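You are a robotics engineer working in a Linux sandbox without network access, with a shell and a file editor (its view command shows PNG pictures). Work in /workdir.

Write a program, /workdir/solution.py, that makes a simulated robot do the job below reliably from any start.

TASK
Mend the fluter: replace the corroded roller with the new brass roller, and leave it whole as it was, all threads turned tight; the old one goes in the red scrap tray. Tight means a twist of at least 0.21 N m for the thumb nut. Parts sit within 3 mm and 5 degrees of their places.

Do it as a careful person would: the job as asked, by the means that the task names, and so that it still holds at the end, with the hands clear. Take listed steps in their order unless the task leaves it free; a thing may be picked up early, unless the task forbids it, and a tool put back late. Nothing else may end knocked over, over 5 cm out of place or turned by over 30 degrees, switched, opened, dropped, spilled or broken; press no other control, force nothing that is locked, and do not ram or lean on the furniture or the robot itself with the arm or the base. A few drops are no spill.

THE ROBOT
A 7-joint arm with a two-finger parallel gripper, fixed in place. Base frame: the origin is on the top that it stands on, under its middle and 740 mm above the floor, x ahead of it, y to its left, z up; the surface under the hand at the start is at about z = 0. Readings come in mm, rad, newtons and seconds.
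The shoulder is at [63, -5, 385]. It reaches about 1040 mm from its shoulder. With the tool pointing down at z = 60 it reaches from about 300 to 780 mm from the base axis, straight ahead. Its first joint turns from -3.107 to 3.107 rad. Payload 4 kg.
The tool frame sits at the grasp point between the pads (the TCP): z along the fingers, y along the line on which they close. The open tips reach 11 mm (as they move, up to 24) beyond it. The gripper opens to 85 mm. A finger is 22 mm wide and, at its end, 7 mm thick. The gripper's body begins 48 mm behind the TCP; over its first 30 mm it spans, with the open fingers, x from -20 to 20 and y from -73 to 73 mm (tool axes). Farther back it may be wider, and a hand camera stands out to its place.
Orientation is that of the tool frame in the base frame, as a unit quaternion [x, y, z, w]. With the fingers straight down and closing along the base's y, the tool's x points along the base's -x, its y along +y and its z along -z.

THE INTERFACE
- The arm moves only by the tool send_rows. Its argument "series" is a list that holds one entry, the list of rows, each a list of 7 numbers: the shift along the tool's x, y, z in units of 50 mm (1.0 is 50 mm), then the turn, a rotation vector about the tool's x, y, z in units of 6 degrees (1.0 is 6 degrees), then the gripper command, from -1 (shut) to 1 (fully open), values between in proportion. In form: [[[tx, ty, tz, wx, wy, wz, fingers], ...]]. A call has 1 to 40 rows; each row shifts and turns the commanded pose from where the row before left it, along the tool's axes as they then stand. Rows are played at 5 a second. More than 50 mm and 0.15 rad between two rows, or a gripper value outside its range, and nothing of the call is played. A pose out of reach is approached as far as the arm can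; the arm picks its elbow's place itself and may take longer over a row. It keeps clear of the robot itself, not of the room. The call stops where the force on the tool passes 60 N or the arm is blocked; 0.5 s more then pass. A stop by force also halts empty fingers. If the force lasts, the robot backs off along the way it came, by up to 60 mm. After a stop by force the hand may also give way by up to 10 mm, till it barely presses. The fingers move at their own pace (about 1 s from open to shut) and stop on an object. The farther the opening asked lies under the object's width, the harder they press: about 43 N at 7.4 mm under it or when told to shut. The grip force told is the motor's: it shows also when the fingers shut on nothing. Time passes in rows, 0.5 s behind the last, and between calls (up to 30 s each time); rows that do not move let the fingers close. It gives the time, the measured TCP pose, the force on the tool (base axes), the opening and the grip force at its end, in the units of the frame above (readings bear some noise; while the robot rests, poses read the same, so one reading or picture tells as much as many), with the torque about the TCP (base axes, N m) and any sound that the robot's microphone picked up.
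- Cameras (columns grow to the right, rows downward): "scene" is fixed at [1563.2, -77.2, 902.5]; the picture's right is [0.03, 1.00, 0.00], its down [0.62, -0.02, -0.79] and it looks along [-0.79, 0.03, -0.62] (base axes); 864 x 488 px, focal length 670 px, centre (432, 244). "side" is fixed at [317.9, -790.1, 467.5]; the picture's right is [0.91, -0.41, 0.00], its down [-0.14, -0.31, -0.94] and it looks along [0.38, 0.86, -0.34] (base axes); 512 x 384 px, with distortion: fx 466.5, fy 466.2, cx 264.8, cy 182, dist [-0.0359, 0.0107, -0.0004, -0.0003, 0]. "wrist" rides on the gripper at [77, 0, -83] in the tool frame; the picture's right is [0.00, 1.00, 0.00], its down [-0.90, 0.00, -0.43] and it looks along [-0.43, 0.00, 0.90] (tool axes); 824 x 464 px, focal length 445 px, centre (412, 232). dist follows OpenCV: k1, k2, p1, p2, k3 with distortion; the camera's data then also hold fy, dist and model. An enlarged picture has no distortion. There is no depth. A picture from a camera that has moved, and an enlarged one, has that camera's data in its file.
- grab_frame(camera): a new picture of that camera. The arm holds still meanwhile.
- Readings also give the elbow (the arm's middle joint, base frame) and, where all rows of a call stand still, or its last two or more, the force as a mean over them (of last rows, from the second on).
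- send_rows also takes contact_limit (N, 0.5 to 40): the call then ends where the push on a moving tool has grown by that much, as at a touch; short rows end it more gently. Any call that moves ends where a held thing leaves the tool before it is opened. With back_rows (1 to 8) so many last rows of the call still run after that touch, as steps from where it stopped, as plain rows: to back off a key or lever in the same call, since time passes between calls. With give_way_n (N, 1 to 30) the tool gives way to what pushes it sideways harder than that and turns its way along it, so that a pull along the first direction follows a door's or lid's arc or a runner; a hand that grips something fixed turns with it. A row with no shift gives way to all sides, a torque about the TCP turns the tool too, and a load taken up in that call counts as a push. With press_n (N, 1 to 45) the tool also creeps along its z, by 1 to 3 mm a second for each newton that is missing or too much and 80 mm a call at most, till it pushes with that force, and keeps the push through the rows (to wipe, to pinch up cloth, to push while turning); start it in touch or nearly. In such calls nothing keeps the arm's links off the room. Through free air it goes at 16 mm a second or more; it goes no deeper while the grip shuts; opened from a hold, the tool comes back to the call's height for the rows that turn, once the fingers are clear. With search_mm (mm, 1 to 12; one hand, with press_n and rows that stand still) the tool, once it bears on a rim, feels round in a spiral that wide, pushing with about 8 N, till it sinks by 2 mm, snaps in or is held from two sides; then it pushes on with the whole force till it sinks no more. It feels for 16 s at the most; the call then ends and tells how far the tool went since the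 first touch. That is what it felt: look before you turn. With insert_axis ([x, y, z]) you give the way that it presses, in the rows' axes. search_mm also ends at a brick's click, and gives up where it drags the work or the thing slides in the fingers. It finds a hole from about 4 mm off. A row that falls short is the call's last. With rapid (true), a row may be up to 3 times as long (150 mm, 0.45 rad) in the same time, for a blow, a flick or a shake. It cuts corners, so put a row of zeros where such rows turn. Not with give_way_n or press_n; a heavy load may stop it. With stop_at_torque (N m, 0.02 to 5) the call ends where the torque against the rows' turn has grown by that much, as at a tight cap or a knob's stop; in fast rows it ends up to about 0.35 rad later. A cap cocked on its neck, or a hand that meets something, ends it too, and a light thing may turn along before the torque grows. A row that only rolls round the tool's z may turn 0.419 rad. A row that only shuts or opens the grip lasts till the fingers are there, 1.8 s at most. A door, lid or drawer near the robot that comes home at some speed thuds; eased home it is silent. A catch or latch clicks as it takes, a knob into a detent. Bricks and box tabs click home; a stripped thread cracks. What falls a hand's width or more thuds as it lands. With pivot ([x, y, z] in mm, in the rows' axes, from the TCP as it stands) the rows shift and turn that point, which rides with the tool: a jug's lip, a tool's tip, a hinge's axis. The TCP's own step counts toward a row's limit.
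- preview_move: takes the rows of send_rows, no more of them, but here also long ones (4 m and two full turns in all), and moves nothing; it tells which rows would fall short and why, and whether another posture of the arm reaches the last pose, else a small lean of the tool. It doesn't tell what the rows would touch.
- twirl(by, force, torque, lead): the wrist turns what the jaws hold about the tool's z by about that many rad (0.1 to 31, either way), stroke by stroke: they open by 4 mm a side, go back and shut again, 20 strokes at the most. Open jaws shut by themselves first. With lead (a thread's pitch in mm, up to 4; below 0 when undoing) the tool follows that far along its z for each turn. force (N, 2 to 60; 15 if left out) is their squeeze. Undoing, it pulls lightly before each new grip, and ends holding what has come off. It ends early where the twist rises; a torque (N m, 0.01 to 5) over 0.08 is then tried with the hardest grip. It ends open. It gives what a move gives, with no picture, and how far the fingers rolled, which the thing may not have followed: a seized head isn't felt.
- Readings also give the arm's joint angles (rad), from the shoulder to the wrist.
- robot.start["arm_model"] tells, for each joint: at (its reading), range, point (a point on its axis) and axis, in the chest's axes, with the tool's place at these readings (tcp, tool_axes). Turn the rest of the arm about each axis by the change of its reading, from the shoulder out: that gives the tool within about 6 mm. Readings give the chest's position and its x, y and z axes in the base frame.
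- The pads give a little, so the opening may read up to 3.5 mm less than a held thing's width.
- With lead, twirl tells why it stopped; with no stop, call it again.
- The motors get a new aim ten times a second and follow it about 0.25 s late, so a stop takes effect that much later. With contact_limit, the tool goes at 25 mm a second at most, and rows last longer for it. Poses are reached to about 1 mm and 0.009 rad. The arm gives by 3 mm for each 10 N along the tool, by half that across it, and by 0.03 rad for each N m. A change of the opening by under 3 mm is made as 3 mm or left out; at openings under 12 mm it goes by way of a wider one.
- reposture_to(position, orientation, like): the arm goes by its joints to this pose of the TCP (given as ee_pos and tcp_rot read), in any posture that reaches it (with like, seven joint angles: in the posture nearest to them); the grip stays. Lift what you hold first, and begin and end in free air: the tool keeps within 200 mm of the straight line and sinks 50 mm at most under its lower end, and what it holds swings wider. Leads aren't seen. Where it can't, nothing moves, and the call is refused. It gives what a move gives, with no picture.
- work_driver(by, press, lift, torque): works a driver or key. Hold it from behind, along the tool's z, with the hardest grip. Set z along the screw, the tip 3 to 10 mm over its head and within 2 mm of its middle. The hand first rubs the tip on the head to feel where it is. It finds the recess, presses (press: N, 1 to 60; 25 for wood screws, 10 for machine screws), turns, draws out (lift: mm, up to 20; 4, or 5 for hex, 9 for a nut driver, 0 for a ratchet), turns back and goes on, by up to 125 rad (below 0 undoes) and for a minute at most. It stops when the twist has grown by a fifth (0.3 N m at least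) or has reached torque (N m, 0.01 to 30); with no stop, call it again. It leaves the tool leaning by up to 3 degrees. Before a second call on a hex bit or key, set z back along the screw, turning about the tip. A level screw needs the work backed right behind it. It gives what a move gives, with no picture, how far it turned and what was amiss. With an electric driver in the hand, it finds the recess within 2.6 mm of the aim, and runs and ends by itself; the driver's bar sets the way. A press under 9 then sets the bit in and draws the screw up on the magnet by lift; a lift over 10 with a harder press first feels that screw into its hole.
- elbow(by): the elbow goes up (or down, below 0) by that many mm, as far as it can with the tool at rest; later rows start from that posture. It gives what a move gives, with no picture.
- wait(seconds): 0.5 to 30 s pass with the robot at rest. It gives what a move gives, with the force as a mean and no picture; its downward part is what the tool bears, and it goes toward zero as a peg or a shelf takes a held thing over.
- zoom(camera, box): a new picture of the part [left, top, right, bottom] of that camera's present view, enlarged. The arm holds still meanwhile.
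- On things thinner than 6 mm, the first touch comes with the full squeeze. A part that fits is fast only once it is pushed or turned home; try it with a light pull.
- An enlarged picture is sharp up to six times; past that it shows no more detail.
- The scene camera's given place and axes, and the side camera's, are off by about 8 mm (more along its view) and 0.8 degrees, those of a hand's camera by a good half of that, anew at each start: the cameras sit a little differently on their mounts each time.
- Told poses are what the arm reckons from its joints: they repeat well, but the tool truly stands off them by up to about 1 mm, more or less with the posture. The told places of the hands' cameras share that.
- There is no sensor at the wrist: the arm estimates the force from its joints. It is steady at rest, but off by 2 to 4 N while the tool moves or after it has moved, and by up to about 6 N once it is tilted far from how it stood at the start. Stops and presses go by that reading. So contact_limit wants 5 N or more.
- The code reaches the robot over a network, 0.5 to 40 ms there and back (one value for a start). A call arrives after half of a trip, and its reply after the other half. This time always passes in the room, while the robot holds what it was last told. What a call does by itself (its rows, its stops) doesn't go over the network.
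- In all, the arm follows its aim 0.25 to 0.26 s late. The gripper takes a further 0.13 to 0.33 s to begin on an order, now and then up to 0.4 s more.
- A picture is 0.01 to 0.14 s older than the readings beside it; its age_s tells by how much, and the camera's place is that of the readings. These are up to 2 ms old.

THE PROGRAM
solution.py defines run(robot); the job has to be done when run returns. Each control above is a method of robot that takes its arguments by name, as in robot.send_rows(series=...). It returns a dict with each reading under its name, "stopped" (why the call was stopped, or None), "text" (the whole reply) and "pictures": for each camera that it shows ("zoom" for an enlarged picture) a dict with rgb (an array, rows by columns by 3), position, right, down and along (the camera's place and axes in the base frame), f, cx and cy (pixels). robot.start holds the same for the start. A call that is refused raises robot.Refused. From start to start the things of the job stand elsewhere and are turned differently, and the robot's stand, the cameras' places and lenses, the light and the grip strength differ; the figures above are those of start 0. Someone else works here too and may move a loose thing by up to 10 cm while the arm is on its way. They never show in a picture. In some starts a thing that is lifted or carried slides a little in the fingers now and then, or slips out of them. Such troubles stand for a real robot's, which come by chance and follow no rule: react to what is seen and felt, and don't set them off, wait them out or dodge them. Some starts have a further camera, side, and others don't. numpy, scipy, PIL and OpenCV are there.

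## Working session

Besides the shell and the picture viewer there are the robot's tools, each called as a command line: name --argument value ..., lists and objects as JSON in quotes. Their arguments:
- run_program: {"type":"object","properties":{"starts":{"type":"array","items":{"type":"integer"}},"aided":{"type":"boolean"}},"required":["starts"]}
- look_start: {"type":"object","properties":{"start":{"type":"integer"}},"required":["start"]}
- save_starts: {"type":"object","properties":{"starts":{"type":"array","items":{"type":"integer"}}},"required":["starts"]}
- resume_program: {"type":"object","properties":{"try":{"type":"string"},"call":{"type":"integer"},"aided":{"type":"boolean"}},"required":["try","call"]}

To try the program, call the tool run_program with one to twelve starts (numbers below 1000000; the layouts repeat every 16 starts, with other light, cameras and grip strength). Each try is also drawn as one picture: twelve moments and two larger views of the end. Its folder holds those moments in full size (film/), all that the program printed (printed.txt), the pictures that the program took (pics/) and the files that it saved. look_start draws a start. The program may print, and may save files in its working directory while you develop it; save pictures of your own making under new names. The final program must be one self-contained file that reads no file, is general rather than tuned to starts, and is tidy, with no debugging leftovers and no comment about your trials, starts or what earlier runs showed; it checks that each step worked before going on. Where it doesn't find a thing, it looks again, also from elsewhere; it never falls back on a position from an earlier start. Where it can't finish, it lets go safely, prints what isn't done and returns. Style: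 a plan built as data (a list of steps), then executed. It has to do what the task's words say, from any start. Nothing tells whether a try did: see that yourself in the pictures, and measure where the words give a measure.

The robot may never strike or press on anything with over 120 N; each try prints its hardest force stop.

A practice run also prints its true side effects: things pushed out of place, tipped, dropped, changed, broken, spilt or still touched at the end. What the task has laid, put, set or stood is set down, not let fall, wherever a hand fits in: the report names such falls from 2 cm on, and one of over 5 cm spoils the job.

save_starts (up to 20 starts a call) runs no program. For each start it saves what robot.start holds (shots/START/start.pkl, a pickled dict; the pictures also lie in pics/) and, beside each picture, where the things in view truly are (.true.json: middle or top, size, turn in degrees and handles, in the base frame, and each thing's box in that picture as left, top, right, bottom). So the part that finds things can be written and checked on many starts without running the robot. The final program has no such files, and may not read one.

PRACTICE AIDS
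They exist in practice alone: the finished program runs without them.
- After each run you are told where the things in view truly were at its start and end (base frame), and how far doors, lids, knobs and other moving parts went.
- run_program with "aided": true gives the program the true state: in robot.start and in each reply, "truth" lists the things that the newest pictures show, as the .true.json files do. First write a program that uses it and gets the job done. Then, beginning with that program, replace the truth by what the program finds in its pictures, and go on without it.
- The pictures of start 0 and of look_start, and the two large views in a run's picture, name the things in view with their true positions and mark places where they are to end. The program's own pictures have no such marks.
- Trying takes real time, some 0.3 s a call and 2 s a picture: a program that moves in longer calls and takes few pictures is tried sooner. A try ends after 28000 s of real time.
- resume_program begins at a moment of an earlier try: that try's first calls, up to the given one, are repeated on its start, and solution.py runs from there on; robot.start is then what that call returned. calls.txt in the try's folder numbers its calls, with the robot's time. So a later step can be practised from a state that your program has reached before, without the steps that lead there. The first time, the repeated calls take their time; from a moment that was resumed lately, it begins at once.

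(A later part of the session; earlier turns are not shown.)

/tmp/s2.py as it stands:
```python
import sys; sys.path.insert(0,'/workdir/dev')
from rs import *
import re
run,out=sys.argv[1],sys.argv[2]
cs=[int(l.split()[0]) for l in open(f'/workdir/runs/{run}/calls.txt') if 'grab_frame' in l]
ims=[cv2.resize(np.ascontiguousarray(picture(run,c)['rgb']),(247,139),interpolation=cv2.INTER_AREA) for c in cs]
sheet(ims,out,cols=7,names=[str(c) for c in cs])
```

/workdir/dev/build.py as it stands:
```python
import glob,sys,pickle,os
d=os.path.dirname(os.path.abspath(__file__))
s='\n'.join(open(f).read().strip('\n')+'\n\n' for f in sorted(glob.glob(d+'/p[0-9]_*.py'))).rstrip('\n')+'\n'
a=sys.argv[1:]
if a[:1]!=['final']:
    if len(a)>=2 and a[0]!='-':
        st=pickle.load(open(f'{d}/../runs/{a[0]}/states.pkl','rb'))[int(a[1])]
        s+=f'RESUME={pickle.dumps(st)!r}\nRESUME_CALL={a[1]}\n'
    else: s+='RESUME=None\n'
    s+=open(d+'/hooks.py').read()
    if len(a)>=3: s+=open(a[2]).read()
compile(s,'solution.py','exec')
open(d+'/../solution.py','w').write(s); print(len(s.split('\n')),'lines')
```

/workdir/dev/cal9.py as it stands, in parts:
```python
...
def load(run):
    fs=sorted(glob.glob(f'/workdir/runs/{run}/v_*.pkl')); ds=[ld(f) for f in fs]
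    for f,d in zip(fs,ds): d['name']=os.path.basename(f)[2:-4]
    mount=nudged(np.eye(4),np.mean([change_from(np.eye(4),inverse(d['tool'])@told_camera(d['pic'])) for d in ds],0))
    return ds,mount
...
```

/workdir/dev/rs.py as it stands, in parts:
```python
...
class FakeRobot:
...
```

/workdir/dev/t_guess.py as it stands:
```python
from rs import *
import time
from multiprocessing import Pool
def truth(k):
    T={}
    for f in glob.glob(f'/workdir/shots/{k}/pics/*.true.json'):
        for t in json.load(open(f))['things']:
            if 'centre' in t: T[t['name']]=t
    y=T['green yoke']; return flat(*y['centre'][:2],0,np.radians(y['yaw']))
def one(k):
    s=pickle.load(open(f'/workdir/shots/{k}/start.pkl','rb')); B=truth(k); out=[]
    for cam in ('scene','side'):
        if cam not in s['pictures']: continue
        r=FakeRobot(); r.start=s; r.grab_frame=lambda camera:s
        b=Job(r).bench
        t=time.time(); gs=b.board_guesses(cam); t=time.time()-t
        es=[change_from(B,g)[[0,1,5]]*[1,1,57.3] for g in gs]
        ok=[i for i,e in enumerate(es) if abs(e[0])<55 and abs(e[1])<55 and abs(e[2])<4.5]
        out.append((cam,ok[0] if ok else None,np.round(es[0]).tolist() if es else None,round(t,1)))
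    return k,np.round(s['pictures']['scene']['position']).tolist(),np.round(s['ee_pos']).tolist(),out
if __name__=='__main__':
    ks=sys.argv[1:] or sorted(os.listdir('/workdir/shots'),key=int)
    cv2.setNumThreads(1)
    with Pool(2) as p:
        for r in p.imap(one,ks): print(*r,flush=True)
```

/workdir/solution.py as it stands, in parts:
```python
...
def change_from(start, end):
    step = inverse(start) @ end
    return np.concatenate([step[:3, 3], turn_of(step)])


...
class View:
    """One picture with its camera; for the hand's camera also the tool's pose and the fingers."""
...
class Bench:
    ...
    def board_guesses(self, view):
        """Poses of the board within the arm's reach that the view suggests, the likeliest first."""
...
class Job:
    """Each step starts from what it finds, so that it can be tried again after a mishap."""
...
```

run_program --starts '[1073,74,1041,1077,1059,1008]' --aided true

```text
start 1073: the program ran to its end; ended at 51 s after 28 calls; force stops 0; side effects: none; picture: runs/048_start1073/film.png
truly, at the start (base frame, mm): new brass roller middle [476.0, 545.0, 33.0], turned 90.0 degrees; top roller middle [469.0, 329.0, 72.0], turned 90.0 degrees; green yoke middle [470.0, 320.0, 88.0], turned 90.0 degrees; thumb nut middle [453.0, 265.0, 106.0], turned 90.0 degrees; thumb nut middle [487.0, 375.0, 106.0], turned 90.0 degrees; corroded roller middle [470.0, 320.0, 46.0], turned 90.0 degrees; red scrap tray top [575.0, 545.0, 13.0], turned 90.0 degrees; fluter frame middle [470.0, 320.0, 60.0], turned 90.0 degrees; fluter work board middle [485.0, 320.0, 20.0], turned 90.0 degrees; fluter leaflet middle [186.0, 332.0, 133.0], turned 95.0 degrees; red scrap tray middle [575.0, 545.0,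 22.0], turned 90.0 degrees
truly, at the end (base frame, mm): new brass roller middle [476.0, 545.0, 33.0], turned 90.0 degrees; top roller middle [469.0, 329.0, 72.0], turned 90.0 degrees; green yoke middle [470.0, 320.0, 88.0], turned 90.0 degrees; thumb nut middle [453.0, 265.0, 106.0], turned 90.0 degrees; thumb nut middle [487.0, 375.0, 106.0], turned 90.0 degrees; corroded roller middle [470.0, 320.0, 46.0], turned 90.0 degrees; red scrap tray top [575.0, 545.0, 13.0], turned 90.0 degrees; fluter frame middle [470.0, 320.0, 60.0], turned 90.0 degrees; fluter work board middle [485.0, 320.0, 20.0], turned 90.0 degrees; fluter leaflet middle [186.0, 332.0, 133.0], turned 95.0 degrees; red scrap tray middle [575.0, 545.0, 22.0], turned 90.0 degrees
() views used [1] trouble None [470.3 319.5] 90.0 tray False [577. 544.]
('scene',) views used [0] trouble None [470.1 319.7] 90.0 tray False [574. 544.]

start 74: the program ran to its end; ended at 93 s after 39 calls; force stops 0; side effects: none; picture: runs/048_start74/film.png
truly, at the start (base frame, mm): new brass roller middle [446.0, 156.0, 33.0], turned 135.0 degrees; top roller middle [594.0, -1.0, 72.0], turned 135.0 degrees; green yoke middle [601.0, -7.0, 88.0], turned 135.0 degrees; thumb nut middle [628.0, -58.0, 106.0], turned 135.0 degrees; thumb nut middle [574.0, 44.0, 106.0], turned 135.0 degrees; corroded roller middle [601.0, -7.0, 46.0], turned 135.0 degrees; red scrap tray top [522.0, 210.0, 13.0], turned 121.0 degrees; fluter leaflet middle [479.0, -261.0, 133.0], turned 137.0 degrees; fluter frame middle [601.0, -7.0, 60.0], turned 135.0 degrees
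truly, at the end (base frame, mm): new brass roller middle [446.0, 156.0, 33.0], turned 135.0 degrees; top roller middle [594.0, -1.0, 72.0], turned 135.0 degrees; green yoke middle [601.0, -7.0, 88.0], turned 135.0 degrees; thumb nut middle [628.0, -58.0, 106.0], turned 135.0 degrees; thumb nut middle [574.0, 44.0, 106.0], turned 135.0 degrees; corroded roller middle [601.0, -7.0, 46.0], turned 135.0 degrees; red scrap tray top [522.0, 210.0, 13.0], turned 121.0 degrees; fluter frame middle [601.0, -7.0, 60.0], turned 135.0 degrees; fluter work board middle [612.0, 4.0, 20.0], turned 135.0 degrees; fluter leaflet middle [479.0, -261.0, 133.0], turned 137.0 degrees; red scrap tray middle [522.0, 210.0, 22.0], turned 121.0 degrees
() views used [1] trouble None [601.4  -6.8] 135.1 tray False [520. 210.]
('scene',) views used [0, 1, 2] trouble None [601.2  -6.9] 135.1 tray False [520. 210.]

start 1041: the program ran to its end; ended at 54 s after 27 calls; force stops 0; side effects: none; picture: runs/048_start1041/film.png
truly, at the start (base frame, mm): new brass roller middle [476.0, 545.0, 33.0], turned 90.0 degrees; top roller middle [469.0, 329.0, 72.0], turned 90.0 degrees; green yoke middle [470.0, 320.0, 88.0], turned 90.0 degrees; thumb nut middle [453.0, 265.0, 106.0], turned 90.0 degrees; thumb nut middle [487.0, 375.0, 106.0], turned 90.0 degrees; corroded roller middle [470.0, 320.0, 46.0], turned 90.0 degrees; red scrap tray top [575.0, 545.0, 13.0], turned 90.0 degrees; fluter leaflet middle [186.0, 332.0, 133.0], turned 95.0 degrees
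truly, at the end (base frame, mm): new brass roller middle [476.0, 545.0, 33.0], turned 90.0 degrees; top roller middle [469.0, 329.0, 72.0], turned 90.0 degrees; green yoke middle [470.0, 320.0, 88.0], turned 90.0 degrees; thumb nut middle [453.0, 265.0, 106.0], turned 90.0 degrees; thumb nut middle [487.0, 375.0, 106.0], turned 90.0 degrees; corroded roller middle [470.0, 320.0, 46.0], turned 90.0 degrees; red scrap tray top [575.0, 545.0, 13.0], turned 90.0 degrees; fluter frame middle [470.0, 320.0, 60.0], turned 90.0 degrees; fluter work board middle [485.0, 320.0, 20.0], turned 90.0 degrees; fluter leaflet middle [186.0, 332.0, 133.0], turned 95.0 degrees; red scrap tray middle [575.0, 545.0, 22.0], turned 90.0 degrees
() views used [1] trouble None [469.4 320. ] 90.0 tray False [576. 547.]
('scene',) views used [0] trouble None [469.4 320.2] 90.0 tray False [573. 545.]

start 1077: the program ran to its end; ended at 49 s after 28 calls; force stops 0; side effects: none; picture: runs/048_start1077/film.png
truly, at the start (base frame, mm): new brass roller middle [476.0, 545.0, 33.0], turned 90.0 degrees; top roller middle [469.0, 329.0, 72.0], turned 90.0 degrees; green yoke middle [470.0, 320.0, 88.0], turned 90.0 degrees; thumb nut middle [453.0, 265.0, 106.0], turned 90.0 degrees; thumb nut middle [487.0, 375.0, 106.0], turned 90.0 degrees; corroded roller middle [470.0, 320.0, 46.0], turned 90.0 degrees; red scrap tray top [575.0, 545.0, 13.0], turned 90.0 degrees; fluter frame middle [470.0, 320.0, 60.0], turned 90.0 degrees; fluter work board middle [485.0, 320.0, 20.0], turned 90.0 degrees
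truly, at the end (base frame, mm): new brass roller middle [476.0, 545.0, 33.0], turned 90.0 degrees; top roller middle [469.0, 329.0, 72.0], turned 90.0 degrees; green yoke middle [470.0, 320.0, 88.0], turned 90.0 degrees; thumb nut middle [453.0, 265.0, 106.0], turned 90.0 degrees; thumb nut middle [487.0, 375.0, 106.0], turned 90.0 degrees; corroded roller middle [470.0, 320.0, 46.0], turned 90.0 degrees; red scrap tray top [575.0, 545.0, 13.0], turned 90.0 degrees; fluter frame middle [470.0, 320.0, 60.0], turned 90.0 degrees; fluter work board middle [485.0, 320.0, 20.0], turned 90.0 degrees; fluter leaflet middle [197.0, 321.0, 133.0], turned 88.0 degrees; red scrap tray middle [575.0, 545.0, 22.0], turned 90.0 degrees
() views used [1] trouble None [469.5 319.8] 90.0 tray False [573. 546.]
('scene',) views used [0] trouble None [469.6 320. ] 90.0 tray False [573. 544.]

start 1059: the program ran to its end; ended at 57 s after 28 calls; force stops 0; side effects: none; picture: runs/048_start1059/film.png
truly, at the start (base frame, mm): new brass roller middle [375.0, 156.0, 33.0], turned 135.0 degrees; top roller middle [523.0, -1.0, 72.0], turned 135.0 degrees; green yoke middle [530.0, -7.0, 88.0], turned 135.0 degrees; thumb nut middle [557.0, -58.0, 106.0], turned 135.0 degrees; thumb nut middle [503.0, 44.0, 106.0], turned 135.0 degrees; corroded roller middle [530.0, -7.0, 46.0], turned 135.0 degrees; red scrap tray top [487.0, 200.0, 13.0], turned 131.0 degrees; red scrap tray middle [487.0, 200.0, 22.0], turned 131.0 degrees; fluter frame middle [530.0, -7.0, 60.0], turned 135.0 degrees; fluter work board middle [541.0, 4.0, 20.0], turned 135.0 degrees; fluter leaflet middle [360.0, -240.0, 133.0], turned 142.0 degrees
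truly, at the end (base frame, mm): new brass roller middle [375.0, 156.0, 33.0], turned 135.0 degrees; top roller middle [523.0, -1.0, 72.0], turned 135.0 degrees; green yoke middle [530.0, -7.0, 88.0], turned 135.0 degrees; thumb nut middle [557.0, -58.0, 106.0], turned 135.0 degrees; thumb nut middle [503.0, 44.0, 106.0], turned 135.0 degrees; corroded roller middle [530.0, -7.0, 46.0], turned 135.0 degrees; red scrap tray top [487.0, 200.0, 13.0], turned 131.0 degrees; fluter frame middle [530.0, -7.0, 60.0], turned 135.0 degrees; fluter work board middle [541.0, 4.0, 20.0], turned 135.0 degrees; fluter leaflet middle [360.0, -240.0, 133.0], turned 142.0 degrees; red scrap tray middle [487.0, 200.0, 22.0], turned 131.0 degrees
() views used [1] trouble None [529.2  -6.7] 135.1 tray False [484. 201.]
('scene',) views used [0] trouble None [529.1  -6.8] 135.0 tray False [486. 199.]

start 1008: the program ran to its end; ended at 58 s after 27 calls; force stops 0; side effects: none; picture: runs/048_start1008/film.png
truly, at the start (base frame, mm): new brass roller middle [722.0, 49.0, 33.0], turned 45.0 degrees; top roller middle [565.0, -99.0, 72.0], turned 45.0 degrees; green yoke middle [559.0, -106.0, 88.0], turned 45.0 degrees; thumb nut middle [508.0, -133.0, 106.0], turned 45.0 degrees; thumb nut middle [610.0, -79.0, 106.0], turned 45.0 degrees; corroded roller middle [558.0, -106.0, 46.0], turned 45.0 degrees; red scrap tray top [792.0, -21.0, 13.0], turned 45.0 degrees; fluter frame middle [559.0, -106.0, 60.0], turned 45.0 degrees; fluter work board middle [569.0, -117.0, 20.0], turned 45.0 degrees
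truly, at the end (base frame, mm): new brass roller middle [722.0, 49.0, 33.0], turned 45.0 degrees; top roller middle [565.0, -99.0, 72.0], turned 45.0 degrees; green yoke middle [559.0, -106.0, 88.0], turned 45.0 degrees; thumb nut middle [508.0, -133.0, 106.0], turned 45.0 degrees; thumb nut middle [610.0, -79.0, 106.0], turned 45.0 degrees; corroded roller middle [558.0, -106.0, 46.0], turned 45.0 degrees; red scrap tray top [792.0, -21.0, 13.0], turned 45.0 degrees; fluter frame middle [559.0, -106.0, 60.0], turned 45.0 degrees; fluter work board middle [569.0, -117.0, 20.0], turned 45.0 degrees; fluter leaflet middle [353.0, 88.0, 133.0], turned 40.0 degrees; red scrap tray middle [792.0, -21.0, 22.0], turned 45.0 degrees
() views used [1] trouble None [ 558.8 -106.6] 45.0 tray False [794. -21.]
('scene',) views used [0] trouble None [ 559.2 -106.7] 44.9 tray False [792. -21.]
```

```bash
cd /workdir; python3 dev/build.py final; cp solution.py dev/final_049.py; head -8 dev/x_twist2.py; cd dev; cat > t_guess2.py <<'E'
from t_guess import *
def one(k):
    s=pickle.load(open(f'/workdir/shots/{k}/start.pkl','rb')); B=truth(k)
    r=FakeRobot(); r.start=s; b=Job(r).bench
    gs=b.board_guesses(View(s['pictures']['scene']))
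    es=[change_from(B,g)[[0,1,5]]*[1,1,57.3] for g in gs]
    ok=[i for i,e in enumerate(es) if abs(e[0])<55 and abs(e[1])<55 and abs(e[2])<4.5]
    return k,'first_ok',ok[0] if ok else None,len(gs),np.round(es[0]).tolist() if es else None
if __name__=='__main__':
    cv2.setNumThreads(1)
    with Pool(2) as p:
        for r in p.imap(one,sorted(os.listdir('/workdir/shots'),key=int)): print(*r,flush=True)
E
(OMP_NUM_THREADS=1 OPENBLAS_NUM_THREADS=1 python3 t_guess2.py > /tmp/guess1.txt 2>&1; wc -l /tmp/guess1.txt; grep -v "first_ok 0" /tmp/guess1.txt)
```

```text
1832 lines


def run(robot):
    job = Job(robot)
    job.arm.opening = FULL_OPENING
    job.arm.rise(340)
    job.survey()
    for name in ("knob-side nut", "far nut"):
Still running in the background as job /tmp/bash_jobs.1000/860f75328676 (pid 2896).
```

```bash
cat /tmp/bash_jobs.1000/860f75328676/stdout | tail -8; cd /workdir; cmp solution.py dev/final_049.py && echo final in place
```

```text
def run(robot):
    job = Job(robot)
    job.arm.opening = FULL_OPENING
    job.arm.rise(340)
    job.survey()
    for name in ("knob-side nut", "far nut"):
112 /tmp/guess1.txt
1073 first_ok None 0 None
final in place
```

run_program --starts '[75,76,77,78,79,80,83,86,87,89,90,99]'

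```text
start 75: the program ran to its end; ended at 1042 s after 558 calls; force stops 0; side effects: none; picture: runs/049_start75/film.png
truly, at the start (base frame, mm): new brass roller middle [476.0, 545.0, 33.0], turned 90.0 degrees; top roller middle [469.0, 329.0, 72.0], turned 90.0 degrees; green yoke middle [470.0, 320.0, 88.0], turned 90.0 degrees; thumb nut middle [453.0, 265.0, 106.0], turned 90.0 degrees; thumb nut middle [487.0, 375.0, 106.0], turned 90.0 degrees; corroded roller middle [470.0, 320.0, 46.0], turned 90.0 degrees; red scrap tray top [575.0, 545.0, 13.0], turned 90.0 degrees; fluter leaflet middle [173.0, 337.0, 133.0], turned 102.0 degrees; fluter frame middle [470.0, 320.0, 60.0], turned 90.0 degrees; fluter work board middle [485.0, 320.0, 20.0], turned 90.0 degrees
truly, at the end (base frame, mm): new brass roller middle [470.0, 321.0, 46.0], turned 90.0 degrees; top roller middle [471.0, 330.0, 72.0], turned 90.0 degrees; green yoke middle [470.0, 320.0, 88.0], turned 90.0 degrees; thumb nut middle [453.0, 265.0, 106.0], turned 37.0 degrees; thumb nut middle [487.0, 375.0, 106.0], turned -27.0 degrees; corroded roller middle [576.0, 536.0, 26.0], turned 91.0 degrees; red scrap tray top [575.0, 545.0, 13.0], turned 90.0 degrees; fluter frame middle [470.0, 320.0, 60.0], turned 90.0 degrees; fluter work board middle [485.0, 320.0, 20.0], turned 90.0 degrees; red scrap tray middle [575.0, 545.0, 22.0], turned 90.0 degrees
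The knob-side nut bears a twist of 0.36 N m.
The far nut bears a twist of 0.39 N m.
The fluter is mended, and the corroded roller lies in the scrap tray.

start 76: the program ran to its end; ended at 977 s after 531 calls; force stops 0; side effects: none; picture: runs/049_start76/film.png
truly, at the start (base frame, mm): new brass roller middle [722.0, 49.0, 33.0], turned 45.0 degrees; top roller middle [565.0, -99.0, 72.0], turned 45.0 degrees; green yoke middle [559.0, -106.0, 88.0], turned 45.0 degrees; thumb nut middle [508.0, -133.0, 106.0], turned 45.0 degrees; thumb nut middle [610.0, -79.0, 106.0], turned 45.0 degrees; corroded roller middle [558.0, -106.0, 46.0], turned 45.0 degrees; red scrap tray top [792.0, -21.0, 13.0], turned 45.0 degrees; fluter frame middle [559.0, -106.0, 60.0], turned 45.0 degrees; fluter work board middle [569.0, -117.0, 20.0], turned 45.0 degrees; fluter leaflet middle [344.0, 122.0, 133.0], turned 42.0 degrees; red scrap tray middle [792.0, -21.0, 22.0], turned 45.0 degrees
truly, at the end (base frame, mm): new brass roller middle [559.0, -106.0, 46.0], turned 45.0 degrees; top roller middle [567.0, -99.0, 72.0], turned 45.0 degrees; green yoke middle [560.0, -106.0, 88.0], turned 44.0 degrees; thumb nut middle [508.0, -133.0, 106.0], turned 5.0 degrees; thumb nut middle [610.0, -79.0, 106.0], turned 3.0 degrees; corroded roller middle [794.0, -24.0, 26.0], turned 45.0 degrees; red scrap tray top [792.0, -21.0, 13.0], turned 45.0 degrees; fluter frame middle [559.0, -106.0, 60.0], turned 45.0 degrees; fluter work board middle [570.0, -117.0, 20.0], turned 45.0 degrees; red scrap tray middle [792.0, -21.0, 22.0], turned 45.0 degrees
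The knob-side nut bears a twist of 0.42 N m.
The far nut bears a twist of 0.37 N m.
The fluter is mended, and the corroded roller lies in the scrap tray.

start 77: the program ran to its end; ended at 970 s after 535 calls; force stops 0; side effects: none; picture: runs/049_start77/film.png
truly, at the start (base frame, mm): new brass roller middle [476.0, 545.0, 33.0], turned 90.0 degrees; top roller middle [469.0, 330.0, 72.0], turned 90.0 degrees; green yoke middle [470.0, 320.0, 88.0], turned 90.0 degrees; thumb nut middle [453.0, 265.0, 106.0], turned 90.0 degrees; thumb nut middle [487.0, 375.0, 106.0], turned 90.0 degrees; corroded roller middle [469.0, 320.0, 46.0], turned 90.0 degrees; red scrap tray top [575.0, 545.0, 13.0], turned 90.0 degrees; fluter frame middle [470.0, 320.0, 60.0], turned 90.0 degrees; fluter work board middle [485.0, 320.0, 20.0], turned 90.0 degrees; fluter leaflet middle [200.0, 287.0, 133.0], turned 92.0 degrees; red scrap tray middle [575.0, 545.0, 22.0], turned 90.0 degrees
truly, at the end (base frame, mm): new brass roller middle [471.0, 321.0, 46.0], turned 90.0 degrees; top roller middle [471.0, 330.0, 72.0], turned 90.0 degrees; green yoke middle [471.0, 320.0, 88.0], turned 90.0 degrees; thumb nut middle [453.0, 265.0, 106.0], turned 49.0 degrees; thumb nut middle [488.0, 375.0, 106.0], turned 53.0 degrees; corroded roller middle [579.0, 535.0, 26.0], turned 90.0 degrees; red scrap tray top [575.0, 545.0, 13.0], turned 90.0 degrees; fluter frame middle [471.0, 320.0, 60.0], turned 90.0 degrees; fluter work board middle [485.0, 320.0, 20.0], turned 90.0 degrees; red scrap tray middle [575.0, 545.0, 22.0], turned 90.0 degrees; fluter leaflet middle [200.0, 287.0, 133.0], turned 92.0 degrees
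The knob-side nut bears a twist of 0.39 N m.
The far nut bears a twist of 0.37 N m.
The fluter is mended, and the corroded roller lies in the scrap tray.

start 78: the program ran to its end; ended at 1002 s after 525 calls; force stops 0; side effects: none; picture: runs/049_start78/film.png
truly, at the start (base frame, mm): new brass roller middle [722.0, 49.0, 33.0], turned 45.0 degrees; top roller middle [565.0, -99.0, 72.0], turned 45.0 degrees; green yoke middle [559.0, -106.0, 88.0], turned 45.0 degrees; thumb nut middle [508.0, -133.0, 106.0], turned 45.0 degrees; thumb nut middle [610.0, -79.0, 106.0], turned 45.0 degrees; corroded roller middle [558.0, -106.0, 46.0], turned 45.0 degrees; red scrap tray top [798.0, -5.0, 13.0], turned 48.0 degrees; fluter frame middle [559.0, -106.0, 60.0], turned 45.0 degrees; fluter work board middle [569.0, -117.0, 20.0], turned 45.0 degrees
truly, at the end (base frame, mm): new brass roller middle [558.0, -106.0, 46.0], turned 45.0 degrees; top roller middle [566.0, -98.0, 72.0], turned 45.0 degrees; green yoke middle [559.0, -107.0, 88.0], turned 45.0 degrees; thumb nut middle [508.0, -133.0, 106.0], turned 8.0 degrees; thumb nut middle [610.0, -79.0, 106.0], turned 3.0 degrees; corroded roller middle [799.0, -6.0, 26.0], turned 47.0 degrees; red scrap tray top [799.0, -5.0, 13.0], turned 47.0 degrees; fluter frame middle [559.0, -106.0, 60.0], turned 45.0 degrees; fluter work board middle [569.0, -117.0, 20.0], turned 45.0 degrees; red scrap tray middle [799.0, -5.0, 22.0], turned 47.0 degrees; fluter leaflet middle [359.0, 70.0, 133.0], turned 45.0 degrees
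The knob-side nut bears a twist of 0.39 N m.
The far nut bears a twist of 0.46 N m.
The fluter is mended, and the corroded roller lies in the scrap tray.

start 79: the program ran to its end; ended at 987 s after 532 calls; force stops 0; side effects: none; picture: runs/049_start79/film.png
truly, at the start (base frame, mm): new brass roller middle [476.0, 545.0, 33.0], turned 90.0 degrees; top roller middle [469.0, 329.0, 72.0], turned 90.0 degrees; green yoke middle [470.0, 320.0, 88.0], turned 90.0 degrees; thumb nut middle [453.0, 265.0, 106.0], turned 90.0 degrees; thumb nut middle [487.0, 375.0, 106.0], turned 90.0 degrees; corroded roller middle [470.0, 320.0, 46.0], turned 90.0 degrees; red scrap tray top [575.0, 545.0, 13.0], turned 90.0 degrees; fluter leaflet middle [203.0, 278.0, 133.0], turned 88.0 degrees
truly, at the end (base frame, mm): new brass roller middle [471.0, 321.0, 46.0], turned 90.0 degrees; top roller middle [471.0, 331.0, 72.0], turned 90.0 degrees; green yoke middle [472.0, 319.0, 88.0], turned 90.0 degrees; thumb nut middle [454.0, 266.0, 106.0], turned 37.0 degrees; thumb nut middle [488.0, 375.0, 106.0], turned 50.0 degrees; corroded roller middle [578.0, 536.0, 26.0], turned 90.0 degrees; red scrap tray top [576.0, 545.0, 13.0], turned 90.0 degrees; fluter frame middle [471.0, 321.0, 60.0], turned 90.0 degrees; fluter work board middle [486.0, 320.0, 20.0], turned 90.0 degrees; red scrap tray middle [576.0, 545.0, 22.0], turned 90.0 degrees; fluter leaflet middle [203.0, 278.0, 133.0], turned 88.0 degrees
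The knob-side nut bears a twist of 0.33 N m.
The far nut bears a twist of 0.39 N m.
The fluter is mended, and the corroded roller lies in the scrap tray.

start 80: the program ran to its end; ended at 981 s after 541 calls; force stops 0; side effects: none; picture: runs/049_start80/film.png
truly, at the start (base frame, mm): new brass roller middle [722.0, 49.0, 33.0], turned 45.0 degrees; top roller middle [565.0, -99.0, 72.0], turned 45.0 degrees; green yoke middle [559.0, -106.0, 88.0], turned 45.0 degrees; thumb nut middle [508.0, -133.0, 106.0], turned 45.0 degrees; thumb nut middle [610.0, -79.0, 106.0], turned 45.0 degrees; corroded roller middle [558.0, -106.0, 46.0], turned 45.0 degrees; red scrap tray top [792.0, -21.0, 13.0], turned 45.0 degrees; fluter frame middle [559.0, -106.0, 60.0], turned 45.0 degrees; fluter leaflet middle [353.0, 88.0, 133.0], turned 40.0 degrees; fluter work board middle [569.0, -117.0, 20.0], turned 45.0 degrees
truly, at the end (base frame, mm): new brass roller middle [559.0, -106.0, 46.0], turned 45.0 degrees; top roller middle [566.0, -99.0, 72.0], turned 45.0 degrees; green yoke middle [560.0, -106.0, 88.0], turned 45.0 degrees; thumb nut middle [508.0, -133.0, 106.0], turned 4.0 degrees; thumb nut middle [610.0, -79.0, 106.0], turned 13.0 degrees; corroded roller middle [793.0, -22.0, 26.0], turned 45.0 degrees; red scrap tray top [792.0, -21.0, 13.0], turned 45.0 degrees; fluter frame middle [559.0, -106.0, 60.0], turned 45.0 degrees; fluter work board middle [570.0, -117.0, 20.0], turned 45.0 degrees; red scrap tray middle [792.0, -21.0, 22.0], turned 45.0 degrees; fluter leaflet middle [353.0, 88.0, 133.0], turned 40.0 degrees
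The knob-side nut bears a twist of 0.33 N m.
The far nut bears a twist of 0.39 N m.
The fluter is mended, and the corroded roller lies in the scrap tray.

start 83: the program ran to its end; ended at 1082 s after 568 calls; force stops 0; side effects: none; picture: runs/049_start83/film.png
truly, at the start (base frame, mm): new brass roller middle [375.0, 156.0, 33.0], turned 135.0 degrees; top roller middle [523.0, -1.0, 72.0], turned 135.0 degrees; green yoke middle [530.0, -7.0, 88.0], turned 135.0 degrees; thumb nut middle [557.0, -58.0, 106.0], turned 135.0 degrees; thumb nut middle [503.0, 44.0, 106.0], turned 135.0 degrees; corroded roller middle [530.0, -7.0, 46.0], turned 135.0 degrees; red scrap tray top [487.0, 200.0, 13.0], turned 131.0 degrees; fluter leaflet middle [360.0, -240.0, 133.0], turned 142.0 degrees
truly, at the end (base frame, mm): new brass roller middle [531.0, -7.0, 46.0], turned 135.0 degrees; top roller middle [523.0, 1.0, 72.0], turned 135.0 degrees; green yoke middle [530.0, -5.0, 88.0], turned 135.0 degrees; thumb nut middle [557.0, -57.0, 106.0], turned 106.0 degrees; thumb nut middle [504.0, 45.0, 106.0], turned 99.0 degrees; corroded roller middle [489.0, 201.0, 26.0], turned 131.0 degrees; red scrap tray top [487.0, 201.0, 13.0], turned 131.0 degrees; fluter frame middle [531.0, -6.0, 60.0], turned 135.0 degrees; fluter work board middle [541.0, 4.0, 20.0], turned 135.0 degrees; red scrap tray middle [487.0, 201.0, 22.0], turned 131.0 degrees
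The knob-side nut bears a twist of 0.42 N m.
The far nut bears a twist of 0.37 N m.
The fluter is mended, and the corroded roller lies in the scrap tray.

start 86: the program ran to its end; ended at 988 s after 548 calls; force stops 0; side effects: none; picture: runs/049_start86/film.png
truly, at the start (base frame, mm): new brass roller middle [476.0, 545.0, 33.0], turned 90.0 degrees; top roller middle [469.0, 329.0, 72.0], turned 90.0 degrees; green yoke middle [470.0, 320.0, 88.0], turned 90.0 degrees; thumb nut middle [453.0, 265.0, 106.0], turned 90.0 degrees; thumb nut middle [487.0, 375.0, 106.0], turned 90.0 degrees; corroded roller middle [470.0, 320.0, 46.0], turned 90.0 degrees; red scrap tray top [575.0, 545.0, 13.0], turned 90.0 degrees; fluter leaflet middle [189.0, 339.0, 133.0], turned 96.0 degrees
truly, at the end (base frame, mm): new brass roller middle [471.0, 321.0, 46.0], turned 90.0 degrees; top roller middle [471.0, 330.0, 72.0], turned 90.0 degrees; green yoke middle [471.0, 321.0, 88.0], turned 90.0 degrees; thumb nut middle [453.0, 266.0, 106.0], turned 50.0 degrees; thumb nut middle [487.0, 375.0, 106.0], turned 53.0 degrees; corroded roller middle [579.0, 546.0, 26.0], turned 90.0 degrees; red scrap tray top [576.0, 545.0, 13.0], turned 90.0 degrees; fluter frame middle [470.0, 320.0, 60.0], turned 90.0 degrees; fluter work board middle [485.0, 320.0, 20.0], turned 90.0 degrees; red scrap tray middle [576.0, 545.0, 22.0], turned 90.0 degrees; fluter leaflet middle [189.0, 339.0, 133.0], turned 96.0 degrees
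The knob-side nut bears a twist of 0.35 N m.
The far nut bears a twist of 0.32 N m.
The fluter is mended, and the corroded roller lies in the scrap tray.

start 87: the program ran to its end; ended at 1200 s after 623 calls; force stops 0; side effects: none; picture: runs/049_start87/film.png
truly, at the start (base frame, mm): new brass roller middle [722.0, 49.0, 33.0], turned 45.0 degrees; top roller middle [565.0, -99.0, 72.0], turned 45.0 degrees; green yoke middle [559.0, -106.0, 88.0], turned 45.0 degrees; thumb nut middle [508.0, -133.0, 106.0], turned 45.0 degrees; thumb nut middle [610.0, -79.0, 106.0], turned 45.0 degrees; corroded roller middle [558.0, -106.0, 46.0], turned 45.0 degrees; red scrap tray top [792.0, -21.0, 13.0], turned 45.0 degrees; fluter leaflet middle [359.0, 70.0, 133.0], turned 43.0 degrees; fluter frame middle [559.0, -106.0, 60.0], turned 45.0 degrees; fluter work board middle [569.0, -117.0, 20.0], turned 45.0 degrees
truly, at the end (base frame, mm): new brass roller middle [559.0, -105.0, 46.0], turned 45.0 degrees; top roller middle [566.0, -98.0, 72.0], turned 44.0 degrees; green yoke middle [559.0, -106.0, 88.0], turned 44.0 degrees; thumb nut middle [508.0, -132.0, 106.0], turned 6.0 degrees; thumb nut middle [610.0, -79.0, 106.0], turned 3.0 degrees; corroded roller middle [783.0, -25.0, 26.0], turned 45.0 degrees; red scrap tray top [792.0, -21.0, 13.0], turned 45.0 degrees; fluter frame middle [559.0, -106.0, 60.0], turned 45.0 degrees; fluter work board middle [569.0, -116.0, 20.0], turned 45.0 degrees; red scrap tray middle [792.0, -21.0, 22.0], turned 45.0 degrees; fluter leaflet middle [359.0, 70.0, 133.0], turned 43.0 degrees
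The knob-side nut bears a twist of 0.48 N m.
The far nut bears a twist of 0.44 N m.
The fluter is mended, and the corroded roller lies in the scrap tray.

start 89: the program ran to its end; ended at 999 s after 543 calls; force stops 0; side effects: none; picture: runs/049_start89/film.png
truly, at the start (base frame, mm): new brass roller middle [375.0, 227.0, 33.0], turned 135.0 degrees; top roller middle [523.0, 70.0, 72.0], turned 135.0 degrees; green yoke middle [530.0, 64.0, 88.0], turned 135.0 degrees; thumb nut middle [557.0, 13.0, 106.0], turned 135.0 degrees; thumb nut middle [503.0, 115.0, 106.0], turned 135.0 degrees; corroded roller middle [530.0, 63.0, 46.0], turned 135.0 degrees; red scrap tray top [432.0, 305.0, 13.0], turned -54.0 degrees; red scrap tray middle [432.0, 305.0, 22.0], turned -54.0 degrees
truly, at the end (base frame, mm): new brass roller middle [531.0, 62.0, 46.0], turned 135.0 degrees; top roller middle [523.0, 71.0, 72.0], turned 135.0 degrees; green yoke middle [530.0, 65.0, 88.0], turned 135.0 degrees; thumb nut middle [557.0, 12.0, 106.0], turned 103.0 degrees; thumb nut middle [504.0, 114.0, 106.0], turned 84.0 degrees; corroded roller middle [433.0, 304.0, 26.0], turned 126.0 degrees; red scrap tray top [432.0, 305.0, 13.0], turned -54.0 degrees; fluter frame middle [531.0, 63.0, 60.0], turned 135.0 degrees; fluter work board middle [541.0, 74.0, 20.0], turned 135.0 degrees; red scrap tray middle [432.0, 305.0, 22.0], turned -54.0 degrees
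The knob-side nut bears a twist of 0.41 N m.
The far nut bears a twist of 0.39 N m.
The fluter is mended, and the corroded roller lies in the scrap tray.

start 90: the program ran to its end; ended at 1145 s after 629 calls; force stops 0; side effects: none; picture: runs/049_start90/film.png
truly, at the start (base frame, mm): new brass roller middle [446.0, 156.0, 33.0], turned 135.0 degrees; top roller middle [594.0, -1.0, 72.0], turned 135.0 degrees; green yoke middle [601.0, -7.0, 88.0], turned 135.0 degrees; thumb nut middle [628.0, -58.0, 106.0], turned 135.0 degrees; thumb nut middle [574.0, 44.0, 106.0], turned 135.0 degrees; corroded roller middle [601.0, -7.0, 46.0], turned 135.0 degrees; red scrap tray top [522.0, 210.0, 13.0], turned 121.0 degrees; fluter leaflet middle [479.0, -261.0, 133.0], turned 137.0 degrees; fluter frame middle [601.0, -7.0, 60.0], turned 135.0 degrees; fluter work board middle [612.0, 4.0, 20.0], turned 135.0 degrees
truly, at the end (base frame, mm): new brass roller middle [602.0, -8.0, 46.0], turned 135.0 degrees; top roller middle [595.0, 0.0, 72.0], turned 135.0 degrees; green yoke middle [602.0, -6.0, 88.0], turned 135.0 degrees; thumb nut middle [629.0, -58.0, 106.0], turned 102.0 degrees; thumb nut middle [575.0, 44.0, 106.0], turned 104.0 degrees; corroded roller middle [519.0, 207.0, 26.0], turned 121.0 degrees; red scrap tray top [522.0, 210.0, 13.0], turned 121.0 degrees; fluter frame middle [602.0, -7.0, 60.0], turned 135.0 degrees; fluter work board middle [612.0, 4.0, 20.0], turned 135.0 degrees; red scrap tray middle [522.0, 210.0, 22.0], turned 121.0 degrees; fluter leaflet middle [479.0, -261.0, 133.0], turned 137.0 degrees
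The knob-side nut bears a twist of 0.26 N m.
The far nut bears a twist of 0.32 N m.
The fluter is mended, and the corroded roller lies in the scrap tray.

start 99: the program ran to its end; ended at 939 s after 531 calls; force stops 0; side effects: none; picture: runs/049_start99/film.png
truly, at the start (base frame, mm): new brass roller middle [375.0, 156.0, 33.0], turned 135.0 degrees; top roller middle [523.0, -1.0, 72.0], turned 135.0 degrees; green yoke middle [530.0, -7.0, 88.0], turned 135.0 degrees; thumb nut middle [557.0, -58.0, 106.0], turned 135.0 degrees; thumb nut middle [503.0, 44.0, 106.0], turned 135.0 degrees; corroded roller middle [530.0, -7.0, 46.0], turned 135.0 degrees; red scrap tray top [487.0, 200.0, 13.0], turned 131.0 degrees; fluter leaflet middle [360.0, -240.0, 133.0], turned 142.0 degrees; fluter frame middle [530.0, -7.0, 60.0], turned 135.0 degrees; fluter work board middle [541.0, 4.0, 20.0], turned 135.0 degrees
truly, at the end (base frame, mm): new brass roller middle [530.0, -7.0, 46.0], turned 135.0 degrees; top roller middle [524.0, 0.0, 72.0], turned 135.0 degrees; green yoke middle [530.0, -7.0, 88.0], turned 135.0 degrees; thumb nut middle [557.0, -58.0, 106.0], turned 93.0 degrees; thumb nut middle [503.0, 44.0, 106.0], turned 88.0 degrees; corroded roller middle [486.0, 201.0, 26.0], turned 131.0 degrees; red scrap tray top [487.0, 200.0, 13.0], turned 131.0 degrees; fluter frame middle [530.0, -7.0, 60.0], turned 135.0 degrees; fluter work board middle [541.0, 4.0, 20.0], turned 135.0 degrees; red scrap tray middle [487.0, 200.0, 22.0], turned 131.0 degrees
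The knob-side nut bears a twist of 0.40 N m.
The far nut bears a twist of 0.42 N m.
The fluter is mended, and the corroded roller lies in the scrap tray.
```

```bash
cd /workdir; for s in 75 76 77 78 79 80 83 86 87 89 90 99; do r=runs/049_start$s; echo $s frames $(grep -c grab_frame $r/calls.txt) twirls $(grep -c twirl $r/calls.txt) last $(tail -1 $r/calls.txt); done
python3 - <<'E'
import cv2,numpy as np
ims=[]
for s in (75,76,77,78,79,80,83,86,87,89,90,99):
    i=cv2.imread(f'runs/049_start{s}/film.png'); h=i.shape[0]
    i=cv2.resize(i[h-361:],(800,226),interpolation=cv2.INTER_AREA); cv2.putText(i,str(s),(5,22),0,0.8,(255,255,0),2); ims.append(i)
cv2.imwrite('/tmp/ends.png',np.vstack([np.hstack(ims[i:i+2]) for i in range(0,12,2)]))
E
```

```text
75 frames 44 twirls 2 last 558 1042.2 s send_rows
76 frames 41 twirls 2 last 531 976.5 s send_rows
77 frames 41 twirls 2 last 535 970.2 s send_rows
78 frames 41 twirls 3 last 525 1001.6 s send_rows
79 frames 41 twirls 2 last 532 987.5 s send_rows
80 frames 41 twirls 2 last 541 980.9 s send_rows
83 frames 50 twirls 3 last 568 1082.5 s send_rows
86 frames 41 twirls 2 last 548 987.8 s send_rows
87 frames 48 twirls 3 last 623 1199.5 s send_rows
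89 frames 44 twirls 2 last 543 998.9 s send_rows
90 frames 56 twirls 2 last 629 1145.0 s send_rows
99 frames 41 twirls 2 last 531 938.6 s send_rows
```

View /tmp/ends.png

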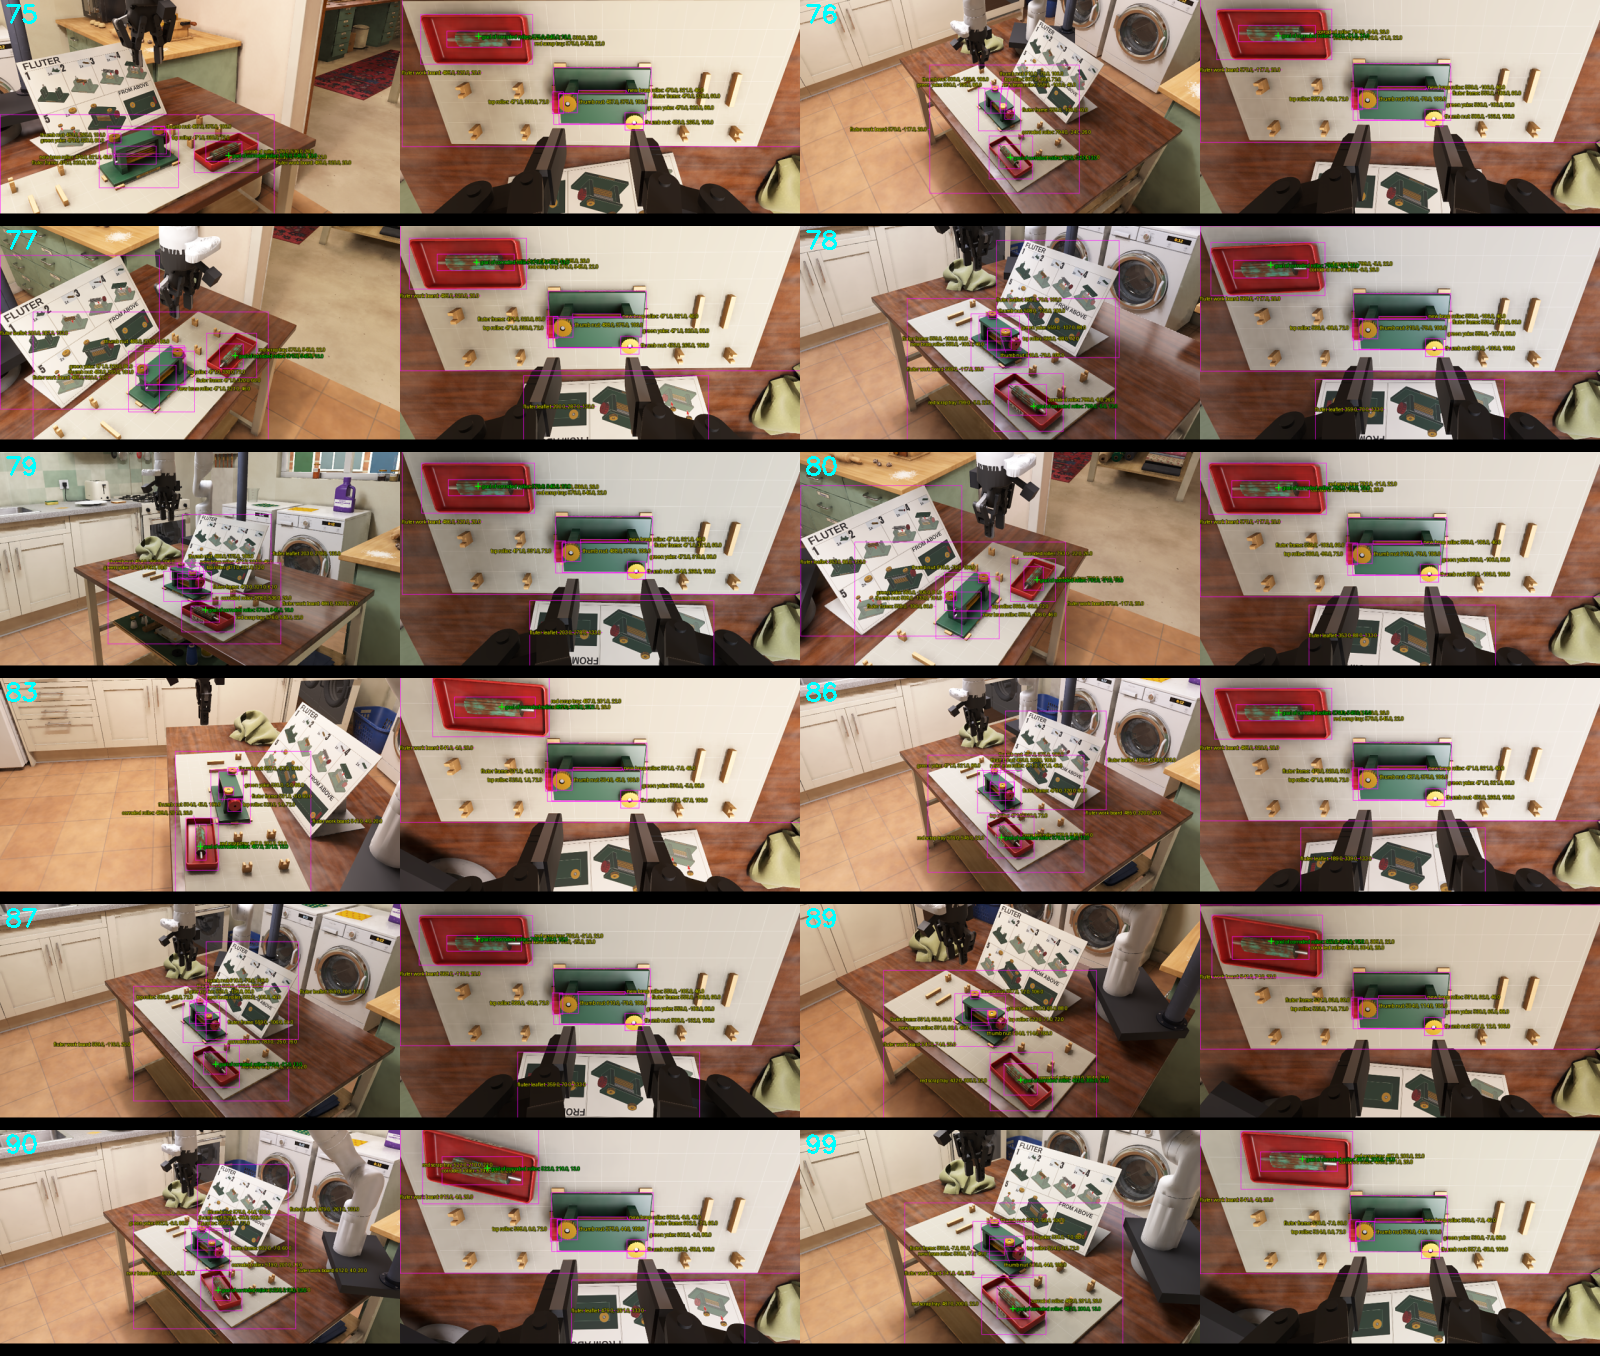

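```bash
cd /workdir; for s in 75 83 87 89 90; do python3 /tmp/s2.py 049_start$s /tmp/m$s.png; done; python3 - <<'E'
import cv2,numpy as np
a={s:cv2.imread(f'/tmp/m{s}.png') for s in (75,83,87,89,90)}
r=lambda i,f:cv2.resize(i,None,fx=f,fy=f,interpolation=cv2.INTER_AREA)
cv2.imwrite('/tmp/mA.png',np.vstack([r(a[s],0.66) for s in (75,89)])); cv2.imwrite('/tmp/mB.png',np.vstack([r(a[s],0.75) for s in (83,87)])); cv2.imwrite('/tmp/mC.png',r(a[90],0.85))
E
python3 dev/build.py final; cat dev/x_twist2.py >> solution.py
```

```text
1832 lines
```

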